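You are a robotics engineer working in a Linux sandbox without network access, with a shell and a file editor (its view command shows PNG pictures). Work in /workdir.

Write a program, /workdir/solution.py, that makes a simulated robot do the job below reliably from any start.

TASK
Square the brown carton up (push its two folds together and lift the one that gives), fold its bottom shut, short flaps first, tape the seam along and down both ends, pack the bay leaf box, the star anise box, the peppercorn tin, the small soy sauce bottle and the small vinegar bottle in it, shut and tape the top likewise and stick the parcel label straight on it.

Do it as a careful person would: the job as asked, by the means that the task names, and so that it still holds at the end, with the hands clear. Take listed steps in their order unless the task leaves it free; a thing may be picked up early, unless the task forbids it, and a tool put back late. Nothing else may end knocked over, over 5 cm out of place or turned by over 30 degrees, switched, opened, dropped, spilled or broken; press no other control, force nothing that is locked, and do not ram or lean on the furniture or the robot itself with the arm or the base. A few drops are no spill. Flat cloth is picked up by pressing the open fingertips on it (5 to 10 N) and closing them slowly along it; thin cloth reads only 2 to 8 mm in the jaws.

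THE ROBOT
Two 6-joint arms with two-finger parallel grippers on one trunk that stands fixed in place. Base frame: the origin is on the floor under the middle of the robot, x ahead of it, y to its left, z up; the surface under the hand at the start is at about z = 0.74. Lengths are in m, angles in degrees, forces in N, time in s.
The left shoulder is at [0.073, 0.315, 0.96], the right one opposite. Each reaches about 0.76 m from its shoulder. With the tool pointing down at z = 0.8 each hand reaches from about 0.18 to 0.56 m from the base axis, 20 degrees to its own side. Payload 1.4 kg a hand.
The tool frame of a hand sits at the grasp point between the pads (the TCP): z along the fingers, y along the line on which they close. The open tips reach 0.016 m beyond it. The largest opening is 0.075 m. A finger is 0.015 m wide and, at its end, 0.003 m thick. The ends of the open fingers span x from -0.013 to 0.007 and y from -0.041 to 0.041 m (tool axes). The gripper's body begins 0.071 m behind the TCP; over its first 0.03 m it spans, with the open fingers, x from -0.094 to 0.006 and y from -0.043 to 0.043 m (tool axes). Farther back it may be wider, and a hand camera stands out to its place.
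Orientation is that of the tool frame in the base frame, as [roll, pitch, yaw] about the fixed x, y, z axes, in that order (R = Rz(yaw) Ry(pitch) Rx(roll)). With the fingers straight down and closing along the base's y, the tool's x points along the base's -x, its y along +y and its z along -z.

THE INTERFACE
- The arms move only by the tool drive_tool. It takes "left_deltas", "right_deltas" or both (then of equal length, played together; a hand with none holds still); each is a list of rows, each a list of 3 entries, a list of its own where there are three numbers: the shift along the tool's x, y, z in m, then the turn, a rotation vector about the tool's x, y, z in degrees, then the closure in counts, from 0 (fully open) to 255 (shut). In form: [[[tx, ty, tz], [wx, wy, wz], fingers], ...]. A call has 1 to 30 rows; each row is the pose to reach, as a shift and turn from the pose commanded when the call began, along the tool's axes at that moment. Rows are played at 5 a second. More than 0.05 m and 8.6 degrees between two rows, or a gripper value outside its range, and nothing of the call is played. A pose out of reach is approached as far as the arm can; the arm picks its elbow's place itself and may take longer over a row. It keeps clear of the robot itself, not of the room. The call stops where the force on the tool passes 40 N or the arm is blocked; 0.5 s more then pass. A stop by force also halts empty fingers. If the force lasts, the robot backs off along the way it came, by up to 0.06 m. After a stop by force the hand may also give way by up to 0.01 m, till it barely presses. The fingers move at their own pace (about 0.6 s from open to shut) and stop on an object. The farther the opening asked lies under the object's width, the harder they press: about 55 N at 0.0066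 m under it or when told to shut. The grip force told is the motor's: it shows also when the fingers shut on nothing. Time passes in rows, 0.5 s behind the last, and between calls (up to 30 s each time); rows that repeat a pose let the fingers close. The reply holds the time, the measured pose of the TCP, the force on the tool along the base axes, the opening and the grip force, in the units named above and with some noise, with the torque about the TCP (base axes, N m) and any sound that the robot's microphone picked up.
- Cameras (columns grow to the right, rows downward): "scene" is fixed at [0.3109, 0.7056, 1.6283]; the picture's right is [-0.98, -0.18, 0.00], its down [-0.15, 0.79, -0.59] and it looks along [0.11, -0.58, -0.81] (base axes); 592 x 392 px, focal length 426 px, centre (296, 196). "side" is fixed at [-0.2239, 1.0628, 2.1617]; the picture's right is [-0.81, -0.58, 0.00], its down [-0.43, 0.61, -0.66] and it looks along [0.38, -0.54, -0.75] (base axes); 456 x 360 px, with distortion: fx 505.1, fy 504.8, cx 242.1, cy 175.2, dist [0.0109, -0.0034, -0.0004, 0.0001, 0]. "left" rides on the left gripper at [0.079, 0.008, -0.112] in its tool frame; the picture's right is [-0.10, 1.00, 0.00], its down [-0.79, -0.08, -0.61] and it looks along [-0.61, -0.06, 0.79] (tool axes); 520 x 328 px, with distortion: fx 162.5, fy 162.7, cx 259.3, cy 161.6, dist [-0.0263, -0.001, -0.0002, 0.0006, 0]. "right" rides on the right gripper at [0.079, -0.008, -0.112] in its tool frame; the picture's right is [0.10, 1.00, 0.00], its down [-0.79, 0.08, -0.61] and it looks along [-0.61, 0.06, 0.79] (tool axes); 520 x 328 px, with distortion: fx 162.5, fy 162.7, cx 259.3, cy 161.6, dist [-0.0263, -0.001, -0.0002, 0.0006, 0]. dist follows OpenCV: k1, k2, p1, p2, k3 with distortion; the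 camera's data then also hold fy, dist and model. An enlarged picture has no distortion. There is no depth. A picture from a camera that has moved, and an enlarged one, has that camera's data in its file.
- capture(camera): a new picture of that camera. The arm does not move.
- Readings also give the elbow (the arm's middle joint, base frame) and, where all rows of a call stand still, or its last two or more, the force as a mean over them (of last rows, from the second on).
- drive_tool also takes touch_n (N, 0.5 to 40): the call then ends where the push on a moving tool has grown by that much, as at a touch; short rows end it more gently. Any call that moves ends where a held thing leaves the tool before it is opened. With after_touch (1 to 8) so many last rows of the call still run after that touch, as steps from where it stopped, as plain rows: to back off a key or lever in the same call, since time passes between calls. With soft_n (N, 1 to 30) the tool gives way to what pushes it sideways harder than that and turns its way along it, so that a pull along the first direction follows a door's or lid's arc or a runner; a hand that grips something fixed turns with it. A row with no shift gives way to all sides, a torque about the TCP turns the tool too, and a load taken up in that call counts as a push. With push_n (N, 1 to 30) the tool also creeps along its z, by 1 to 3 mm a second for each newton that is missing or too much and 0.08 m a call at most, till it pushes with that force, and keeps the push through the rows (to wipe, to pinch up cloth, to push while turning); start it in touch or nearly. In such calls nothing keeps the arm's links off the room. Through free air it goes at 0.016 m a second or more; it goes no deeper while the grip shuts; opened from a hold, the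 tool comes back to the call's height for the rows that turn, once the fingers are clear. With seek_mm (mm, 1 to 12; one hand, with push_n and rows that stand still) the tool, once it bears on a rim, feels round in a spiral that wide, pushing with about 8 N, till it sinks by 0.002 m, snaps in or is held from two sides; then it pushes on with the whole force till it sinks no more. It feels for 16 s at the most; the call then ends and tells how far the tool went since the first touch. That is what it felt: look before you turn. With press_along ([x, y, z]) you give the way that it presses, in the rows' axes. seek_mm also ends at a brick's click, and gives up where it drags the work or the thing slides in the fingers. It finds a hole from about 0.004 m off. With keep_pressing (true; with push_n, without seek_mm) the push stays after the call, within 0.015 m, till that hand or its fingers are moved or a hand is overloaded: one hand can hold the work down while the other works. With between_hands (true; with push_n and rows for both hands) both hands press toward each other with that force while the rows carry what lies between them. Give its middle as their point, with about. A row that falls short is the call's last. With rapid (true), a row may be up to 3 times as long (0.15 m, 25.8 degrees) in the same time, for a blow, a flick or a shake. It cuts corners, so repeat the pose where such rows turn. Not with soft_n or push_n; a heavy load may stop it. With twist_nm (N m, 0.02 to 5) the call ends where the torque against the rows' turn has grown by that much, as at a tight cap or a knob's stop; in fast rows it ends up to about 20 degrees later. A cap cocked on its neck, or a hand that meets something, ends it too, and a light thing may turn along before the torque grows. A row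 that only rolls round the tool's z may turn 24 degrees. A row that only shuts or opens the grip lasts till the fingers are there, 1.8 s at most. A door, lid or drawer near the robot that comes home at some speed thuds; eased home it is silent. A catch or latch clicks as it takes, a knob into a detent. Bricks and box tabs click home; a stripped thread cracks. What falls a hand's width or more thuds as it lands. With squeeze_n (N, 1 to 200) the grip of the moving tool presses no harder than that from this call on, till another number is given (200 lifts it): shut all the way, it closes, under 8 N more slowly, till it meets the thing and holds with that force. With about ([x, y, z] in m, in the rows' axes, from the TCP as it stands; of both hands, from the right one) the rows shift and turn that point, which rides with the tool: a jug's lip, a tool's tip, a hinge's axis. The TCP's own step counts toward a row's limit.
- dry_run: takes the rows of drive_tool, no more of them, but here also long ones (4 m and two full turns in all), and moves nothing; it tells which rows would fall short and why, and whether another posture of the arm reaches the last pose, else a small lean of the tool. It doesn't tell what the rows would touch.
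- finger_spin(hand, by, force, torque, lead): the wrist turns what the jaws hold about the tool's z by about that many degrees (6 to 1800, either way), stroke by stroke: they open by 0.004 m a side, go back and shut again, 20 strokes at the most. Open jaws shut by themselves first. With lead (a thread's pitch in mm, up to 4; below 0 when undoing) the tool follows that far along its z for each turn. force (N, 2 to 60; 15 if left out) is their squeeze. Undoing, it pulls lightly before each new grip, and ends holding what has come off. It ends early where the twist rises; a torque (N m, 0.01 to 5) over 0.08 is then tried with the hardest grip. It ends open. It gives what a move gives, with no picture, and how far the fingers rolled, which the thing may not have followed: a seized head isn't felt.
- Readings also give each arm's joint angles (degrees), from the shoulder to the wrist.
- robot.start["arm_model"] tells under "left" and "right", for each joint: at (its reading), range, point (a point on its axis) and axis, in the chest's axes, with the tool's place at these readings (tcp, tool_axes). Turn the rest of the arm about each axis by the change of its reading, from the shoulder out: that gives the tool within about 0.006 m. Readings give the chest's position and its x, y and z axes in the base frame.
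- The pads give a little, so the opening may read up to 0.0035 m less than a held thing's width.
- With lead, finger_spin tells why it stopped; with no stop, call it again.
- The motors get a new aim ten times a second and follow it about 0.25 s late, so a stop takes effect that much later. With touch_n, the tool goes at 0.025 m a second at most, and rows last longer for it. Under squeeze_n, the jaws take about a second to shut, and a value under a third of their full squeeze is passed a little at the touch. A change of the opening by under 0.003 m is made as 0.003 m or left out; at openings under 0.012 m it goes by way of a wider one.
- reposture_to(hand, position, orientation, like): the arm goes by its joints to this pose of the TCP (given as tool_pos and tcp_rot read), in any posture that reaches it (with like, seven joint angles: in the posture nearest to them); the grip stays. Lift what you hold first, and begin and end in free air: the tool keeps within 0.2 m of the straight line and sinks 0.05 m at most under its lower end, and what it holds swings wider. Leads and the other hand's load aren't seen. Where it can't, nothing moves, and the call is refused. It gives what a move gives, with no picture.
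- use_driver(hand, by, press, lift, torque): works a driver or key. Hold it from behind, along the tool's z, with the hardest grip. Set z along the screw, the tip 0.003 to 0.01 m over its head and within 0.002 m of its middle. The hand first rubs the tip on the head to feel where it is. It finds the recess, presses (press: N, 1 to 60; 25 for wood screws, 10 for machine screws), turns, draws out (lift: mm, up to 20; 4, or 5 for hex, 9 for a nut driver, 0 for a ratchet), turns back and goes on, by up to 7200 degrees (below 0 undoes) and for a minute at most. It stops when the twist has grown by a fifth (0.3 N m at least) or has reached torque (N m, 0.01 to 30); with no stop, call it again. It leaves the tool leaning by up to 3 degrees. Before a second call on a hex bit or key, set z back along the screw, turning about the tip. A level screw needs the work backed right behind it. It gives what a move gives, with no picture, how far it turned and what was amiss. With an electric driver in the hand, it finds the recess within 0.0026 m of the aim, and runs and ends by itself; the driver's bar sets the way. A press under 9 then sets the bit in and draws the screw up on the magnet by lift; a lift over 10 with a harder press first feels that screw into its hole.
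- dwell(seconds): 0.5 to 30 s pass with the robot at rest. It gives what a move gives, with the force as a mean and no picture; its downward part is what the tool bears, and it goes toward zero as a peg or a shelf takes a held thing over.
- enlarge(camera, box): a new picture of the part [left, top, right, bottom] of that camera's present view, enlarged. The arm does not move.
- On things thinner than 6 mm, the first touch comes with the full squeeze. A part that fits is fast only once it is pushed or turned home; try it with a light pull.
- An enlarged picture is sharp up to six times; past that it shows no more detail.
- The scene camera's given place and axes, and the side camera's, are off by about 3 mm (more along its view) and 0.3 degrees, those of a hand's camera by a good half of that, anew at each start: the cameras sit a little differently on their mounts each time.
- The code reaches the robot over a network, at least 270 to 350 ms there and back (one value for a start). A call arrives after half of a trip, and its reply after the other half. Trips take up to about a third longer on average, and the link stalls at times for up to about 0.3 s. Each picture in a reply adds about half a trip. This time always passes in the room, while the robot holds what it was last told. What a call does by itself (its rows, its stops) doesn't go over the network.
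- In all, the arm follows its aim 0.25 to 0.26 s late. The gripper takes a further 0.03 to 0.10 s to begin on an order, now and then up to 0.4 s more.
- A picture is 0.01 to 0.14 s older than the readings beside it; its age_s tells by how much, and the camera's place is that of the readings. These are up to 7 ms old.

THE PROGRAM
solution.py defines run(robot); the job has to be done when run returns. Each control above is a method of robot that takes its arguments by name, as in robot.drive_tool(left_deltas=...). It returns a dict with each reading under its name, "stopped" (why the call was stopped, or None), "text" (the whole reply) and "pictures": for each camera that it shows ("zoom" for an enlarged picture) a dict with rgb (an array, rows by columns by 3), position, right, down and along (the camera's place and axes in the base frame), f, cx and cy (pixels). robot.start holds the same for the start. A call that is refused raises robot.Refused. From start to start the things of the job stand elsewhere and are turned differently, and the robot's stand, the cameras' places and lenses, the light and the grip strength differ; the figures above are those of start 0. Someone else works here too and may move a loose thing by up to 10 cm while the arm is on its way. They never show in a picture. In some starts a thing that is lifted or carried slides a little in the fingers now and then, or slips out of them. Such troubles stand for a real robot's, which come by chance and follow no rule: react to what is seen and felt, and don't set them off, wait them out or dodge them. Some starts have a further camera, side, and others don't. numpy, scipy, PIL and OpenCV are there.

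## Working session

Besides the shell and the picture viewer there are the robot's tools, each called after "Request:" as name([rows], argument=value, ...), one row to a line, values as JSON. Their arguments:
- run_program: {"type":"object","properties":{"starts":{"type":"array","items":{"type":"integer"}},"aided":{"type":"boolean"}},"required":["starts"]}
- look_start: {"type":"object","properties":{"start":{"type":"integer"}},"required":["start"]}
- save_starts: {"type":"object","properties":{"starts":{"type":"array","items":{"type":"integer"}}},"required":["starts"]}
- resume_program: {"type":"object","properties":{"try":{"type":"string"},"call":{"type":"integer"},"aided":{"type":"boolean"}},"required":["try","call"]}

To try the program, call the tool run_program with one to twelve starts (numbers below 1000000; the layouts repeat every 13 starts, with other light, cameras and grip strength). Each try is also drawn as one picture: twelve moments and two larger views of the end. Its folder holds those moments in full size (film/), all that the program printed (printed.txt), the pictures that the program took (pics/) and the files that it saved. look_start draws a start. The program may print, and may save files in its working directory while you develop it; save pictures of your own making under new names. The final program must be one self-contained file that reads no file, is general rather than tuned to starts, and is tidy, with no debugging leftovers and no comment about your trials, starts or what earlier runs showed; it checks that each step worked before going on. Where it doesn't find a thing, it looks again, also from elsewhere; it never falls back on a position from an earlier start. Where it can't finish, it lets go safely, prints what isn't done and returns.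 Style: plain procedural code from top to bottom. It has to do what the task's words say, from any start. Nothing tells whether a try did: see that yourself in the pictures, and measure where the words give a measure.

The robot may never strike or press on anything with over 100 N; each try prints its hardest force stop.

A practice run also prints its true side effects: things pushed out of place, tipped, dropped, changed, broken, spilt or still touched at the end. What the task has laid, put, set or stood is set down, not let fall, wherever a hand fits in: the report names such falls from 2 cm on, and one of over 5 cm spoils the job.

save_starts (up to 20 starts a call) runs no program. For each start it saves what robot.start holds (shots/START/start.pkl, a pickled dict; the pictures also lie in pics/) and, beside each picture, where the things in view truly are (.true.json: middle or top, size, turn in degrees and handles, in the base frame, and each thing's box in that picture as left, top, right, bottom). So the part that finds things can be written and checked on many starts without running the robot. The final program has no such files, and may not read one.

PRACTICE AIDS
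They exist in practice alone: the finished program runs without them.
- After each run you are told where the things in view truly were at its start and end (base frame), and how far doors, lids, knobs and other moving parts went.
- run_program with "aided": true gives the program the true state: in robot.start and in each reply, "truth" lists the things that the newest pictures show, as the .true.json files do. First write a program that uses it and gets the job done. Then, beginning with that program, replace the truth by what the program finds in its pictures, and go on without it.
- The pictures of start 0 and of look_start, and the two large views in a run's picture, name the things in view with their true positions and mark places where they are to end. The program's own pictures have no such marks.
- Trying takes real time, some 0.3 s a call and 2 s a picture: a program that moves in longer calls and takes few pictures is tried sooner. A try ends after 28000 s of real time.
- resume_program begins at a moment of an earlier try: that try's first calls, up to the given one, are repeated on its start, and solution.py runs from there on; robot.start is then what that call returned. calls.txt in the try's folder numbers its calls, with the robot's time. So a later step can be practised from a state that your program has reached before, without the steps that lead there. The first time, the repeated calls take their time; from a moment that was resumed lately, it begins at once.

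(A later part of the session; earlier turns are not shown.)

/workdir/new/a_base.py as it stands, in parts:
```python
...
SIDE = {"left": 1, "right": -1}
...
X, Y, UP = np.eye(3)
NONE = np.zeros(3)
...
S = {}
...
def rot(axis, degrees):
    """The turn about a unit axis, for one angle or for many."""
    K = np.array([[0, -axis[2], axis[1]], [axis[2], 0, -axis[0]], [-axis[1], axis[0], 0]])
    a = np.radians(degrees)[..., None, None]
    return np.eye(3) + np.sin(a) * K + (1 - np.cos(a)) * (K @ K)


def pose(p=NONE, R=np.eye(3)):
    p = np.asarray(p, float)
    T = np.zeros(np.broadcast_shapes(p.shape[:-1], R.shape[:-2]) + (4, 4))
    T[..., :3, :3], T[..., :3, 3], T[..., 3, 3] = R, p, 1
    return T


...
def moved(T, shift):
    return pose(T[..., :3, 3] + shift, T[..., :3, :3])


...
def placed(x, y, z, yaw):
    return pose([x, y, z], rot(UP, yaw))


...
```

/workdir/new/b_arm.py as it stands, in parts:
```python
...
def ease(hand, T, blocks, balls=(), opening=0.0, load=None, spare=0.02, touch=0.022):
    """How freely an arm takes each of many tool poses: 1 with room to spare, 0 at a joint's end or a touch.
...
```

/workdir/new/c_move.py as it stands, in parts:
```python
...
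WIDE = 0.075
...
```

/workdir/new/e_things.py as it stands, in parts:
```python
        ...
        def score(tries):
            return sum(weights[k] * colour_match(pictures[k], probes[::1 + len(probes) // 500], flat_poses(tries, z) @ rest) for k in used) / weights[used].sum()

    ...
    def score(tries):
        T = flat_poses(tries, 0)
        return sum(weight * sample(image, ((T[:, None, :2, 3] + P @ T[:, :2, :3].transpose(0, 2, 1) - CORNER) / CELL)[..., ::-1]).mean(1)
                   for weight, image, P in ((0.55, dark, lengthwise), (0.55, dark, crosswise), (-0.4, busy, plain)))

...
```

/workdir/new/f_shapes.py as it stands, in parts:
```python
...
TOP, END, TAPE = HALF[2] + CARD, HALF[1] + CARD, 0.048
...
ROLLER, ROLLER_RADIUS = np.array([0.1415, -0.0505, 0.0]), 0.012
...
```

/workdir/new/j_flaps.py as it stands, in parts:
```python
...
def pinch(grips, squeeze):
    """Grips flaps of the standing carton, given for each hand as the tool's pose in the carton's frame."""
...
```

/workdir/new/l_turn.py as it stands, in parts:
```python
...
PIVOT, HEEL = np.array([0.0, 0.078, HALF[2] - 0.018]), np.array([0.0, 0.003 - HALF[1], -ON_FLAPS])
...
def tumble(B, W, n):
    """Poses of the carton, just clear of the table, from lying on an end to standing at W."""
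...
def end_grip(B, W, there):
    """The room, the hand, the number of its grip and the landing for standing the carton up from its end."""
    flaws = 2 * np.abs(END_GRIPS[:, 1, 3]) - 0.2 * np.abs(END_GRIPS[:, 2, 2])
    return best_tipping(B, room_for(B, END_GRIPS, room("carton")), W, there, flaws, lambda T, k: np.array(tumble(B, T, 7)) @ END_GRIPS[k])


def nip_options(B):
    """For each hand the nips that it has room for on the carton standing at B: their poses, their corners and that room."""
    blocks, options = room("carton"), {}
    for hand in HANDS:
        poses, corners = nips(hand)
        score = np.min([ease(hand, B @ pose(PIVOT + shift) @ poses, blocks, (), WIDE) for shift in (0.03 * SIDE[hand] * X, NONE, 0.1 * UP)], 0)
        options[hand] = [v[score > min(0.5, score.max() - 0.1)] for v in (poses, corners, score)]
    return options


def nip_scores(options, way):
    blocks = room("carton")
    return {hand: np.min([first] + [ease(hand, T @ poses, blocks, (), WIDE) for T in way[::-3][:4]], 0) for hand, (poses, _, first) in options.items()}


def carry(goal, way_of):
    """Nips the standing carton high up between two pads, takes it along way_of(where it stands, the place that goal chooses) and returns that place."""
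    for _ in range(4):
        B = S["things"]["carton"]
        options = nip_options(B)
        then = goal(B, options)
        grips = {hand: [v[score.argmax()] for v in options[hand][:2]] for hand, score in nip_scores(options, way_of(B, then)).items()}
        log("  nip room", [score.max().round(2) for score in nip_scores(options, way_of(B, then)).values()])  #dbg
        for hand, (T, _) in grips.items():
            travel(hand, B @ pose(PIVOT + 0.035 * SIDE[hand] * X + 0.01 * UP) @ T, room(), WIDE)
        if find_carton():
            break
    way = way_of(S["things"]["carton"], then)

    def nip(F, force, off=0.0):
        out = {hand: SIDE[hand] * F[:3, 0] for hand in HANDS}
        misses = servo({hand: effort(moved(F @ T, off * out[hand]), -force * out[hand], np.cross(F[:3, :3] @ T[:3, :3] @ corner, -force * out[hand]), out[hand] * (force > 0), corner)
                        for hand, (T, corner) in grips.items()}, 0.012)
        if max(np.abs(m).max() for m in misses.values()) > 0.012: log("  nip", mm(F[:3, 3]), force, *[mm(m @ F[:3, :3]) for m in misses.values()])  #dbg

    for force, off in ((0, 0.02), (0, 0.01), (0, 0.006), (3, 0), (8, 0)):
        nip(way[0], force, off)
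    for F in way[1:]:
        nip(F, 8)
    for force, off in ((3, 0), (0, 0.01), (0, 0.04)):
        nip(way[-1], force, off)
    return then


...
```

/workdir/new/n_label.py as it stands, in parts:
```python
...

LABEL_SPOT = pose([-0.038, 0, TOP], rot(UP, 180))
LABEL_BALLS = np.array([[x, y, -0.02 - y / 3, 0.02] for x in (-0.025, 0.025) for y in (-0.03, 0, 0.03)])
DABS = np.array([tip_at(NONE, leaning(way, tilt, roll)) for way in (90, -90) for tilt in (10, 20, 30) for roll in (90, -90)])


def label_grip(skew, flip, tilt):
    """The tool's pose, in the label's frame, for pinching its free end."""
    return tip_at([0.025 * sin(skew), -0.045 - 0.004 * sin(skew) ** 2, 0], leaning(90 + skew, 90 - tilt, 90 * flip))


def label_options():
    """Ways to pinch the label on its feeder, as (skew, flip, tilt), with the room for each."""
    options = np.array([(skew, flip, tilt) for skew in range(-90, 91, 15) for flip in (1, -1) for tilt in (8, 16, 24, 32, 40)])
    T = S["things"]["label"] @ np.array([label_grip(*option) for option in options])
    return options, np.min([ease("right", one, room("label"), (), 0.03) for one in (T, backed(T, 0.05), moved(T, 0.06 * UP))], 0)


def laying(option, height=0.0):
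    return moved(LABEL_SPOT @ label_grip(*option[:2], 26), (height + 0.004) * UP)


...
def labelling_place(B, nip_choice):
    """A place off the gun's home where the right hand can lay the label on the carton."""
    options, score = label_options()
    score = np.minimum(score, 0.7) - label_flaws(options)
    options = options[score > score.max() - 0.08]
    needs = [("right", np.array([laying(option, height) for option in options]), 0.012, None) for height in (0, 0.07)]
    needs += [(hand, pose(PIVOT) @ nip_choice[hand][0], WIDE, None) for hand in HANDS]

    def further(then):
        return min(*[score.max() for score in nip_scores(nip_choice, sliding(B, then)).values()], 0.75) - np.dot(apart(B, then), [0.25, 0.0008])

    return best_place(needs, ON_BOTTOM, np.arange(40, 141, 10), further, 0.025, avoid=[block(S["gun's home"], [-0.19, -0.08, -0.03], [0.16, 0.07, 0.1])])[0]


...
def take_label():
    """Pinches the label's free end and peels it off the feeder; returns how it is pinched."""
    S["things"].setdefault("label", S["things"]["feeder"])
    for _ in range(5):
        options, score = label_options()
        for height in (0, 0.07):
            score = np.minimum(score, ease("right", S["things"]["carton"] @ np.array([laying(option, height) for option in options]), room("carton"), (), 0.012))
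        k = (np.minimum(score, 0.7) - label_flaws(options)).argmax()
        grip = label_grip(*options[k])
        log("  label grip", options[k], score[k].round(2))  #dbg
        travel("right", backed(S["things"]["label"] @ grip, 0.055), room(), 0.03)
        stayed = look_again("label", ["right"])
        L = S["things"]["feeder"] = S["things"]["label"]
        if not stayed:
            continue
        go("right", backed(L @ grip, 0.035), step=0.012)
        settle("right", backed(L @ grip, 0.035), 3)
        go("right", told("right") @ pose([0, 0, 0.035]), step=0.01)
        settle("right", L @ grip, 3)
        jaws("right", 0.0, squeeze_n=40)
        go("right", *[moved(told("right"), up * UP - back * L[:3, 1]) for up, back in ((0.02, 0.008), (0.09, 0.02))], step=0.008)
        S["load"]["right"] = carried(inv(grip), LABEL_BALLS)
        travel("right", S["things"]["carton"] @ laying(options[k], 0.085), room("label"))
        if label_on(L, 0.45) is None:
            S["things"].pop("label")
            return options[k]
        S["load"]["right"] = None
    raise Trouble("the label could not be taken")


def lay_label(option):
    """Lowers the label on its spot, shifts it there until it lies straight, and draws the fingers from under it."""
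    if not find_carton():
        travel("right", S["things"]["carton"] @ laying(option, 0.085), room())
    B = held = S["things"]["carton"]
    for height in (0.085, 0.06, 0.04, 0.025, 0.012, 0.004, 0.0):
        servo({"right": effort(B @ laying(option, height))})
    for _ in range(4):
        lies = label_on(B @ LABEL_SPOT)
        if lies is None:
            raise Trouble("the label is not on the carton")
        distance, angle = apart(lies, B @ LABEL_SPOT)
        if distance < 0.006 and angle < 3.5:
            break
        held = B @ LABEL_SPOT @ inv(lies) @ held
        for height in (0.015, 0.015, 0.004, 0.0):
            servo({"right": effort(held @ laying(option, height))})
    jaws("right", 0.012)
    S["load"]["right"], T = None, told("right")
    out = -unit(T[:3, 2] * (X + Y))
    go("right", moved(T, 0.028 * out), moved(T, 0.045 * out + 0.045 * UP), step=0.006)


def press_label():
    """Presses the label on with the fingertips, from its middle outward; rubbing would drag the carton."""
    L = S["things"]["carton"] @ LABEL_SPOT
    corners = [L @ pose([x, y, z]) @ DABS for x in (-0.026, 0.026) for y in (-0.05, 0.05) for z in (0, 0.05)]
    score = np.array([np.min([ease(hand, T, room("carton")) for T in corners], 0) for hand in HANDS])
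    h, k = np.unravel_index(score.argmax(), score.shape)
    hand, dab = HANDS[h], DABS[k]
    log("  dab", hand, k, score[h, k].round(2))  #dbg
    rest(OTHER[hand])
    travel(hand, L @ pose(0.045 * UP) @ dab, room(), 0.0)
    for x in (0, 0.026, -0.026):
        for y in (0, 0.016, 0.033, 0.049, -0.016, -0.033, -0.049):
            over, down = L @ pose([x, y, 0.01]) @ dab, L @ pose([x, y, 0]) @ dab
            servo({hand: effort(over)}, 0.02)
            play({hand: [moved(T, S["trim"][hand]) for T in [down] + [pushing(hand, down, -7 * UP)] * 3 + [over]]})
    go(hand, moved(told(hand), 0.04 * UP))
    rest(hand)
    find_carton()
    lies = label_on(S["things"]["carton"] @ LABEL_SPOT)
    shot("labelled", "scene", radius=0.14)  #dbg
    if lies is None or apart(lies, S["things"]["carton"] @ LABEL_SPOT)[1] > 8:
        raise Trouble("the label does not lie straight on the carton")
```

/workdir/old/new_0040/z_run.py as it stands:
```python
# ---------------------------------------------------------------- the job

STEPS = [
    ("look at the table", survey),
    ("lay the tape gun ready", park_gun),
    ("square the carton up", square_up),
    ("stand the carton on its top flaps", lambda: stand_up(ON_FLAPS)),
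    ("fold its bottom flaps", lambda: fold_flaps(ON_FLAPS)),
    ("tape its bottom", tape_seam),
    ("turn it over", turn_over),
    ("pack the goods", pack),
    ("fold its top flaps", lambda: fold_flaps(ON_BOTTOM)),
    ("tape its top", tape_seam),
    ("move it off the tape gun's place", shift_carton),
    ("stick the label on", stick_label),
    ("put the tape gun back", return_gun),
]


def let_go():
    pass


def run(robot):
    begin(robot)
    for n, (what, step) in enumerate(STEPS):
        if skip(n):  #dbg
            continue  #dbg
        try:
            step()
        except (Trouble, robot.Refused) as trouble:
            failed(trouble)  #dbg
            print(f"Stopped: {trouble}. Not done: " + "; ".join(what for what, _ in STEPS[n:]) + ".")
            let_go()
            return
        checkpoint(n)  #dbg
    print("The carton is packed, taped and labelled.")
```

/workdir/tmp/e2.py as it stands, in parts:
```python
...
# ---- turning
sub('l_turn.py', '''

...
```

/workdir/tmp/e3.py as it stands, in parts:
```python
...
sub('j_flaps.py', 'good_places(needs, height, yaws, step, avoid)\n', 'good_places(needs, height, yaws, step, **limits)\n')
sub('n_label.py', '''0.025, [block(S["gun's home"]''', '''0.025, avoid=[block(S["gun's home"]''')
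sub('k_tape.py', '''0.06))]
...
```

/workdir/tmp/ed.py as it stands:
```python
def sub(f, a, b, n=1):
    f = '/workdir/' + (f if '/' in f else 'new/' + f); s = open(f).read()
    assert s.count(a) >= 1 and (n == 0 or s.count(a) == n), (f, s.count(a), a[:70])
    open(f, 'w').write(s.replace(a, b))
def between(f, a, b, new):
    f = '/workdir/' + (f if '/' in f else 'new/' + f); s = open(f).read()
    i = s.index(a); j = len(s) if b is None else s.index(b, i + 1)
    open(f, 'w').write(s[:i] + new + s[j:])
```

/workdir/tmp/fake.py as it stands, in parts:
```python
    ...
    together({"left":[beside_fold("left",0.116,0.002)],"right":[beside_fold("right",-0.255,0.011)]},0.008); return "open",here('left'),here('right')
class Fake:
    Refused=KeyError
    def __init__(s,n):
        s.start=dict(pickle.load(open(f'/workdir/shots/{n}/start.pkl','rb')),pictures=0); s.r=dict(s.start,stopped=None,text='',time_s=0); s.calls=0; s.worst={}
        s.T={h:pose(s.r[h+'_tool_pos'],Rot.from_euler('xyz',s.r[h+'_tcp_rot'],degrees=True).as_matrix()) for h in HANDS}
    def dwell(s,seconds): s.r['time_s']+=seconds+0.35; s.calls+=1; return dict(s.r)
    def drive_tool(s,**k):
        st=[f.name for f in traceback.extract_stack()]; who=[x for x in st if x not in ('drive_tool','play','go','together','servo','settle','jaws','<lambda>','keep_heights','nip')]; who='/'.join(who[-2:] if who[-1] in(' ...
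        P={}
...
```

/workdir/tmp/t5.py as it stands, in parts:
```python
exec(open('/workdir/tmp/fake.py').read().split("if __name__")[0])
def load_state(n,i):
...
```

```bash
cd /workdir; cat > tmp/e5.py <<'E'
from ed import *
sub('l_turn.py','np.array(tumble(B, T, 7))','np.array(tumble(B, T, 13))')
sub('l_turn.py','''    return {hand: np.min([first] + [ease(hand, T @ poses, blocks, (), WIDE) for T in way[::-3][:4]], 0) for hand, (poses, _, first) in options.items()}''',
'''    return {hand: np.min([first] + [ease(hand, T @ poses, blocks, (), WIDE) for T in way[::-3][:4] + [way[-1] @ pose(0.035 * SIDE[hand] * X)]], 0)
            for hand, (poses, _, first) in options.items()}''')
sub('l_turn.py','(0, 0.01), (0, 0.04)):','(0, 0.01), (0, 0.035)):')
sub('l_turn.py','(0.03 * SIDE[hand] * X, NONE','(0.035 * SIDE[hand] * X, NONE')
sub('n_label.py','''LABEL_SPOT = pose([-0.038, 0, TOP], rot(UP, 180))
''','')
sub('n_label.py','''def label_grip(''','''def label_spot(turn):
    """The label's place in the carton's frame: in the middle of the near flap, along the seam."""
    return placed(-0.038, 0, TOP, turn)


def label_grip(''')
sub('n_label.py','''    """Ways to pinch the label on its feeder, as (skew, flip, tilt), with the room for each."""
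    options = np.array([(skew, flip, tilt) for skew in range(-90, 91, 15) for flip in (1, -1) for tilt in (8, 16, 24, 32, 40)])
    T = S["things"]["label"] @ np.array([label_grip(*option) for option in options])''','''    """Ways to pinch the label on its feeder and to lay it, as (skew, flip, tilt, turn), with the room for each pinch."""
    options = np.array(list(itertools.product(range(-90, 91, 15), (1, -1), (8, 16, 24, 32, 40), (0, 180))))
    T = S["things"]["label"] @ np.array([label_grip(*option[:3]) for option in options])''')
sub('n_label.py','moved(LABEL_SPOT @ label_grip(*option[:2], 26)','moved(label_spot(option[3]) @ label_grip(*option[:2], 26)')
sub('n_label.py','''    options = options[score > score.max() - 0.08]
''','''    options = np.unique(options[score > score.max() - 0.1] * [1, 1, 0, 1], axis=0)
''')
sub('n_label.py','''pose(PIVOT) @ nip_choice[hand][0], WIDE''','''pose(PIVOT + 0.035 * SIDE[hand] * X) @ nip_choice[hand][0], WIDE''')
sub('n_label.py','np.arange(40, 141, 10)','np.arange(0, 141, 10)')
sub('n_label.py','grip = label_grip(*options[k])','grip = label_grip(*options[k, :3])')
sub('n_label.py','''    B = held = S["things"]["carton"]
''','''    B = held = S["things"]["carton"]
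    spot = S["label spot"] = label_spot(option[3])
''')
sub('n_label.py','B @ LABEL_SPOT','B @ spot',0)
sub('n_label.py','S["things"]["carton"] @ LABEL_SPOT','S["things"]["carton"] @ S["label spot"]',0)
sub('n_label.py','for way in (90, -90) for tilt','for way in (0, 90, 180, 270) for tilt')
sub('n_label.py','for roll in (90, -90)])','for roll in ((90, -90) if way % 180 else (0, 180))])')
sub('tmp/fake.py','class Fake:','''_roll=roll_to
def roll_to(y,z,slope,way,force):
    rim=END+ROLLER_RADIUS
    if way[2]<0 and y>rim: y,z=rim,z-0.01
    if way[1]>0 and z>TOP+0.012: y+=0.015
    return _roll(y,z,slope,way,force)
class Fake:''')
E
cd tmp; python3 e5.py; cd ..; (python3 tmp/fake.py 9:13 0 1 2 3 4 5 6 > tmp/f0.txt 2>&1 & python3 tmp/fake.py 9:13 7 8 9 10 11 12 > tmp/f1.txt 2>&1; wait);  cat tmp/f0.txt tmp/f1.txt | cut -c1-190 | sed 's/np.float64//g' | grep -v "^ 7 t.*staging" | tr '\n' '~' | sed 's/ ~==/ ==/g' | tr '~' '\n'
```

```text
== layout 0 
 11 t=33 n=15 cpu=2 
     ! lay_label 0.1 right 13/14 q=[ 54. 66. 42. 87. 153. 20.] room=1 block7:57@link13 ball2:125@link2 ball1:151@link2
 12 t=73 n=45 cpu=6 travel right room 0.01 4
     ! press_label/travel 0.18 right 0/14 q=[ 53. 63. 46. 86. 149. 16.] room=2 block14:46@[-9 2 14] block17:46@[ 3 2 14] block8:49@[-9 2 14]
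== layout 1 == layout 2 == layout 3 
 11 t=32 n=15 cpu=1 
     ! lay_label 0.11 right 13/14 q=[ 69. 65. 45. 87. 153. 20.] room=1 block7:35@[ 85  0 -119] ball2:65@link2 ball0:73@link1
 12 t=81 n=46 cpu=7 travel right room 0.14 4
     ! rest/travel 0.26 right 0/26 q=[ 68. 63. 48. 84. 150. 20.] room=4 block19:36@[ 85  0 -119] block17:37@[ 3 8 14] block14:37@[ 3 8 14]
== layout 4 == layout 5 
 11 t=31 n=15 cpu=1 
     ! lay_label 0.25 right 13/14 q=[ 53. 47. 81. 84. 149. 36.] room=4 block7:50@[ 85  0 -119] block8:161@link12 ball2:176@link2
== layout 6 == layout 7 == layout 8 
 10 t=44 n=25 cpu=3 place [0.34 0.14] 40 score 0.35 | nip room [(0.68), (0.42)]
== layout 9 == layout 10 == layout 11 == layout 12 
```

```bash
cd /workdir; ls; wc -l new/*.py; cat mk.py; cat last.sh
```

```text
__pycache__
dev
exp
last.sh
mk.py
new
old
pics
runs
shots
solution.py
src
start0
tmp
x
   121 new/a_base.py
   178 new/b_arm.py
   216 new/c_move.py
   220 new/d_see.py
   225 new/e_things.py
    64 new/f_shapes.py
   101 new/g_room.py
   124 new/g_sight.py
    86 new/h_gun.py
   210 new/i_open.py
   191 new/j_flaps.py
   134 new/k_tape.py
   144 new/l_turn.py
   165 new/m_pack.py
   144 new/n_label.py
    76 new/z_run.py
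  2399 total
#!/usr/bin/env python3
"""mk.py [-r try ckpt] [-l last] [-q] [extra files]  |  mk.py final"""
import sys,glob,re,py_compile
a=sys.argv[1:]; resume=None; last=99; chatty=True; extra=[]
final=a==['final']
while a and not final:
    x=a.pop(0)
    if x=='-r': resume=(glob.glob('/workdir/runs/'+a.pop(0)+'*')[0].split('/')[-1],int(a.pop(0)))
    elif x=='-l': last=int(a.pop(0))
    elif x=='-q': chatty=False
    else: extra.append(x)
src=''.join(open(f).read() for f in sorted(glob.glob('/workdir/new/[a-y]_*.py'))); run=open('/workdir/new/z_run.py').read()
if final: out=''.join(l for l in (src+run).splitlines(True) if '#dbg' not in l)
else: out=src+f'RESUME={resume!r}; LAST={last}; CHATTY={chatty}\n'+open('/workdir/dev/dev.py').read()+run+''.join(open(f).read() for f in extra)
open('/workdir/solution.py','w').write(out); py_compile.compile('/workdir/solution.py',doraise=True)
if resume:
    t=re.search(rf'CHECK {resume[1]} .* t=([\d.]+)',open(f'/workdir/runs/{resume[0]}/log.txt').read()).group(1)
    print(resume[0],[l.strip() for l in open(f'/workdir/runs/{resume[0]}/calls.txt') if abs(float(l.split()[1])-float(t))<0.11])
#!/bin/bash
# last.sh [run number] : the short log of a run
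if [ -n "$1" ]; then d=$(ls -d /workdir/runs/$1*); else d=$(ls -d /workdir/runs/* | sort -V | tail -1); fi
echo $d; grep -v '^roll \[\|^squeeze\|^push \|^down ' $d/log.txt | cut -c1-170; rm -f /workdir/tmp/m?.jpg; cp $d/m*.jpg /workdir/tmp/ 2>/dev/null; tail -n 3 $d/printed.txt | cut -c1-300; date +%T
```

```bash
cd /workdir; cat new/a_base.py new/b_arm.py
```

```text
"""Squares up a carton, tapes its bottom, packs five goods in it, tapes its top and labels it."""
import contextlib
import itertools
import math
import re

import cv2
import numpy as np
from scipy.spatial.transform import Rotation as Rot

HANDS = ("left", "right")
SIDE = {"left": 1, "right": -1}
OTHER = {"left": "right", "right": "left"}
X, Y, UP = np.eye(3)
NONE = np.zeros(3)
TABLE = 0.74
S = {}


class Trouble(Exception):
    """A step that did not work."""


class FellShort(Trouble):
    """A move that the robot did not take to its end."""


# ---------------------------------------------------------------- poses

def unit(v):
    v = np.asarray(v, float)
    return v / np.linalg.norm(v, axis=-1, keepdims=True)


def sin(degrees):
    return np.sin(np.radians(degrees))


def cos(degrees):
    return np.cos(np.radians(degrees))


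def wrap(degrees, period=360):
    return (degrees + period / 2) % period - period / 2


def rot(axis, degrees):
    """The turn about a unit axis, for one angle or for many."""
    K = np.array([[0, -axis[2], axis[1]], [axis[2], 0, -axis[0]], [-axis[1], axis[0], 0]])
    a = np.radians(degrees)[..., None, None]
    return np.eye(3) + np.sin(a) * K + (1 - np.cos(a)) * (K @ K)


def pose(p=NONE, R=np.eye(3)):
    p = np.asarray(p, float)
    T = np.zeros(np.broadcast_shapes(p.shape[:-1], R.shape[:-2]) + (4, 4))
    T[..., :3, :3], T[..., :3, 3], T[..., 3, 3] = R, p, 1
    return T


def inv(T):
    return pose(-T[:3, :3].T @ T[:3, 3], T[:3, :3].T)


def apply(T, p):
    return np.asarray(p, float) @ T[:3, :3].T + T[:3, 3]


def moved(T, shift):
    return pose(T[..., :3, 3] + shift, T[..., :3, :3])


def backed(T, distance):
    return T @ pose([0, 0, -distance])


def rotvec(R):
    return np.degrees(Rot.from_matrix(R).as_rotvec())


def nudge(six):
    """The pose of a small shift (m) and turn (radians)."""
    return pose(six[:3], Rot.from_rotvec(six[3:]).as_matrix())


def aim(along, closing):
    """Tool axes for fingers that point along one direction and close along another."""
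    z = unit(along)
    y = unit(np.asarray(closing, float) - z * np.dot(closing, z))
    return np.column_stack([np.cross(y, z), y, z])


def leaning(heading, tilt, roll=0.0):
    """Tool axes for fingers that lean from straight down toward a heading; with no roll they close across it."""
    return rot(UP, heading) @ rot(Y, -tilt) @ np.diag([-1.0, 1, -1]) @ rot(UP, roll)


def placed(x, y, z, yaw):
    return pose([x, y, z], rot(UP, yaw))


def yaw_of(T):
    return math.degrees(math.atan2(T[1, 0], T[0, 0]))


def blend(A, B, s):
    w = Rot.from_matrix(A[:3, :3].T @ B[:3, :3]).as_rotvec()
    return pose(A[:3, 3] + s * (B[:3, 3] - A[:3, 3]), A[:3, :3] @ Rot.from_rotvec(w * s).as_matrix())


def apart(A, B):
    """The distance and the angle between two poses."""
    return np.linalg.norm(B[:3, 3] - A[:3, 3]), np.linalg.norm(rotvec(A[:3, :3].T @ B[:3, :3]))


def line(A, B, step=0.03, turn=7.0):
    distance, angle = apart(A, B)
    n = max(1, math.ceil(distance / step), math.ceil(angle / turn))
    return [blend(A, B, (i + 1) / n) for i in range(n)]


# ---------------------------------------------------------------- the arms and the room they need

JOINTS = [0, 1, 3, 4, 5, 6]
STIFFNESS = np.array([80.0, 80, 80, 10, 10, 10])
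TIP = np.array([-0.003, 0.0, 0.016])
WRIST = np.array([-0.044, 0.0, -0.1663])
UPPER, FORE, KNEE, NECK = 0.264, 0.245, 0.06, 0.0741
READ, ARM = {}, {}


def load_arms(start):
    """READ holds the arms as their motors tell them, ARM as they truly are once they have been measured."""
    chest = pose(start["chest position"], np.array(start["chest axes"], float).T)
    for hand in HANDS:
        model = start["arm_model"][hand]
        low, high = np.array(model["range"], float)[JOINTS].T
        READ[hand] = dict(
            side=SIDE[hand], at=np.array(model["at"], float)[JOINTS], low=low, high=high, off=np.zeros(6), seat=pose(),
            point=apply(chest, np.array(model["point"])[JOINTS]), axis=unit(np.array(model["axis"])[JOINTS]) @ chest[:3, :3].T,
            tool=chest @ pose(model["tcp"], Rot.from_matrix(np.array(model["tool_axes"], float).T).as_matrix()))
        ARM[hand] = dict(READ[hand], mount=pose())


def forward(arm, q):
    """Tool poses, joint points and joint axes for one set of joint angles or for many."""
    turns = np.asarray(q, float) + arm["off"] - arm["at"]
    T, points, axes = arm["seat"] + np.zeros(turns.shape[:-1] + (4, 4)), [], []
    for j, (point, axis) in enumerate(zip(arm["point"], arm["axis"])):
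        points.append(T[..., :3, :3] @ point + T[..., :3, 3])
        axes.append(T[..., :3, :3] @ axis)
        R = rot(axis, turns[..., j])
        T = T @ pose(point - R @ point, R)
    return T @ arm["tool"], np.stack(points, -2), np.stack(axes, -2)


def postures(arm, T):
    """Joint angles, their distance from the joints' ends and balls that fill the links, for many tool poses."""
    T = inv(arm["seat"]) @ T
    R, foot = T[:, :3, :3], np.r_[arm["point"][0, :2], arm["point"][1, 2]]
    wrist = T[:, :3, 3] + R @ WRIST
    h = np.arctan2(wrist[:, 1] - foot[1], wrist[:, 0] - foot[0])
    out, across = np.column_stack([np.cos(h), np.sin(h), 0 * h]), np.column_stack([-np.sin(h), np.cos(h), 0 * h])
    yaw = np.arcsin(np.clip((R[:, :, 2] * across).sum(1), -1, 1))
    pitch = np.arctan2(-R[:, 2, 2], (R[:, :, 2] * out).sum(1))

    def slope(angle):
        return out * np.sin(angle)[:, None] + UP * np.cos(angle)[:, None]

    top, shoulder = slope(pitch), foot + 0.02 * out
    roll = np.arctan2((R[:, :, 1] * top).sum(1), -(R[:, :, 0] * top).sum(1))
    joint4 = wrist - NECK * slope(pitch + math.pi / 2)
    r, z, fore = ((joint4 - shoulder) * out).sum(1), joint4[:, 2] - foot[2], math.hypot(FORE, KNEE)
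    bend = np.arccos(np.clip((r ** 2 + z ** 2 - UPPER ** 2 - fore ** 2) / (2 * UPPER * fore), -1, 1))
    lean = np.arctan2(r, z) - np.arctan2(fore * np.sin(bend), UPPER + fore * np.cos(bend))
    third, side = bend + math.atan2(KNEE, FORE), arm["side"]
    q = np.degrees(np.column_stack([-side * h, lean, third, pitch - lean - third + math.pi / 2, math.pi / 2 + side * yaw, -side * roll])) - arm["off"]
    room = np.minimum(np.minimum(q - arm["low"], arm["high"] - q).min(1), q[:, 2] - 30)
    elbow = shoulder + UPPER * slope(lean)
    knee = elbow + KNEE * slope(lean + third - math.pi / 2)
    links = [wrist + 0.045 * top, wrist + 0.065 * top, joint4 + 0.012 * across, joint4 - 0.012 * across, (joint4 + wrist) / 2 + 0.02 * top, elbow]
    links += [joint4 + s * (knee - joint4) for s in np.linspace(0.15, 1, 6)] + [elbow + s * (shoulder - elbow) for s in (0.22, 0.44)]
    return q, room, apply(arm["seat"], np.stack(links, 1))


LINK_RADII = np.array([0.036, 0.036, 0.04, 0.04, 0.033, 0.055] + [0.037] * 6 + [0.048] * 2)


def inverse(arm, T):
    return postures(arm, T[None])[0][0]


def beads(a, b, radius, end_radius=None, n=None):
    """A row of balls (x, y, z, radius) from one point to another."""
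    n = n or max(2, math.ceil(np.linalg.norm(np.subtract(b, a)) / max(radius, 0.012)) + 1)
    return np.column_stack([np.linspace(a, b, n), np.linspace(radius, end_radius or radius, n)])


def hand_balls(opening):
    """Balls that fill the gripper and its camera, in the tool frame."""
    parts = []
    for side in (-1, 1):
        y = side * opening / 2
        parts.append(beads([0.003, y + side * 0.002, 0.014], [-0.005, y + side * 0.013, -0.062], 0.002, 0.012, 7))
        parts.append(beads([-0.009, y + side * 0.002, 0.014], [-0.076, y + side * 0.013, -0.062], 0.002, 0.012, 8))
        parts.append(beads([-0.016, y + side * 0.007, -0.02], [-0.04, y + side * 0.013, -0.062], 0.007, 0.012, 3))
    parts += [beads([x, -0.031, -0.086], [x, 0.031, -0.086], 0.016, n=4) for x in (-0.008, -0.044, -0.080)]
    parts += [beads([-0.044, 0, -0.115], [-0.044, 0, -0.17], 0.033), beads([0.0, 0, -0.125], [0.06, 0, -0.12], 0.008, n=5), [[0.085, 0, -0.119, 0.021]]]
    return np.vstack(parts)


def carried(T, balls):
    return np.column_stack([apply(T, balls[:, :3]), balls[:, 3:]])


def outline(hand, T):
    """A few big balls round a hand and its arm, for the other hand to keep off."""
    own = np.array([[-0.006, 0, -0.002, 0.018], [-0.02, 0, -0.035, 0.032], [-0.044, 0, -0.08, 0.06], [-0.044, 0, -0.14, 0.038],
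                    [0.03, 0, -0.122, 0.02], [0.085, 0, -0.119, 0.022]])
    links = postures(ARM[hand], T[None])[2][0]
    return np.vstack([carried(T, own), np.column_stack([links, LINK_RADII]), beads(ARM[hand]["point"][0], (links[-1] + ARM[hand]["point"][0]) / 2, 0.052, n=2)])


def block(T, low, high):
    """A box between two corners in frame T, as the inverse of its middle's pose and its half sizes."""
    low, high = np.asarray(low, float), np.asarray(high, float)
    return inv(T @ pose((low + high) / 2)).astype(np.float32), (np.abs(high - low) / 2).astype(np.float32)


TRUNK = [block(pose(), [-0.15, -0.45, 0.8], [0.163, 0.45, 0.915]), block(pose(), [-0.12, -0.05, 0.9], [-0.012, 0.05, 1.8])]


def gaps(points, blocks):
    """Distances from points to the nearest block, below zero inside it."""
    flat = points.reshape(-1, 3).T.astype(np.float32)
    least = np.ones(flat.shape[1], np.float32)
    for back, half in blocks:
        d = np.abs(back[:3, :3] @ flat + back[:3, 3:]) - half[:, None]
        least = np.minimum(least, np.sqrt((np.maximum(d, 0) ** 2).sum(0)) + np.minimum(d.max(0), 0))
    return least.reshape(points.shape[:-1])


def ease(hand, T, blocks, balls=(), opening=0.0, load=None, spare=0.02, touch=0.022):
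    """How freely an arm takes each of many tool poses: 1 with room to spare, 0 at a joint's end or a touch.

    The fingertips may come as near as they like, by the measure of touch; load holds balls for what is in the hand."""
    q, room, links = postures(ARM[hand], T)
    score = np.minimum(np.minimum(room / 14, 0.55 + room / 90), 1)
    fit = np.flatnonzero(score > -0.5)
    own = hand_balls(opening)
    radii = own[:, 3] - np.clip(touch - 0.25 * np.hypot(own[:, 0] - TIP[0], own[:, 2] - TIP[2]), 0, 1)
    if load is not None:
        own, radii = np.vstack([own, load]), np.r_[radii, load[:, 3]]
    middles = np.concatenate([T[fit, None, :3, 3] + own[:, :3] @ T[fit, :3, :3].transpose(0, 2, 1), links[fit]], 1)
    clear = (gaps(middles, list(blocks) + TRUNK) - np.r_[radii, LINK_RADII]).min(1)
    for ball in balls:
        clear = np.minimum(clear, (np.linalg.norm(middles - ball[:3], axis=2) - np.r_[own[:, 3], LINK_RADII]).min(1) - ball[3] - 0.005)
    score[fit] = np.minimum(score[fit], clear / spare)
    return score


def passage(hand, A, B, blocks, balls, opening, load):
    """Tool poses from A to B along a curve of joint angles that keeps clear of everything, and the least room on the way."""
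    arm = ARM[hand]
    qa, qb = inverse(arm, A), inverse(arm, B)

    def curves(bends, n):
        s = np.linspace(0, 1, n)[None, :, None]
        return qa + s * (qb - qa) + sum(np.sin((k + 1) * math.pi * s) * bends[:, None, k] for k in range(3))

    def judge(bends, n):
        q = curves(bends, n)
        T = forward(arm, q)[0]
        score = ease(hand, T.reshape(-1, 4, 4), blocks, balls, opening, load, 0.04, 0.0).reshape(len(bends), n)
        P = T[..., :3, 3]
        want = np.minimum(1, np.minimum(*[np.maximum(score[:, [i]], 0) + np.linalg.norm(P - P[:, [i]], axis=2) / 0.07 for i in (0, -1)]))
        lack = np.maximum(want - score, 0)
        steps = np.linalg.norm(np.diff(P, axis=1), axis=2) + np.linalg.norm(np.diff(q, axis=1), axis=2) / 500
        return 72 * (lack ** 2).mean(1) + 3 * lack.max(1) + n * (steps ** 2).sum(1), lack.max(1), score[:, 1:-1].min(1)

    dice, best = np.random.default_rng(0), np.zeros((3, 6))
    cost, lack, room = (v[0] for v in judge(best[None], 96))
    for turn in range(24):
        if lack < min(0.05 * (turn + 1), 0.45):
            break
        spread = np.outer([1, 0.4, 0.15], [14, 18, 22, 25, 20, 20]) * 0.75 ** (turn % 8)
        bends = best + spread * dice.normal(size=(48, 3, 6)) * dice.uniform(0.2, 1.3, (48, 1, 1))
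        bends = bends[np.argsort(judge(bends, 24)[0])[:4]]
        costs, lacks, rooms = judge(bends, 96)
        k = costs.argmin()
        if costs[k] < cost:
            best, cost, lack, room = bends[k], costs[k], lacks[k], rooms[k]
    T = forward(arm, curves(best[None], 200)[0])[0]
    turns = Rot.from_matrix(T[1:, :3, :3] @ T[:-1, :3, :3].transpose(0, 2, 1)).magnitude()
    way = np.r_[0, np.cumsum(np.maximum(np.linalg.norm(np.diff(T[:, :3, 3], axis=0), axis=1) / 0.035, turns / 0.125))]
    s = np.linspace(0, 1, math.ceil(way[-1]) + 3)[1:-1]
    return list(T[np.searchsorted(way, way[-1] * (s - 0.06 * np.sin(2 * math.pi * s)))]) + [B], room
```

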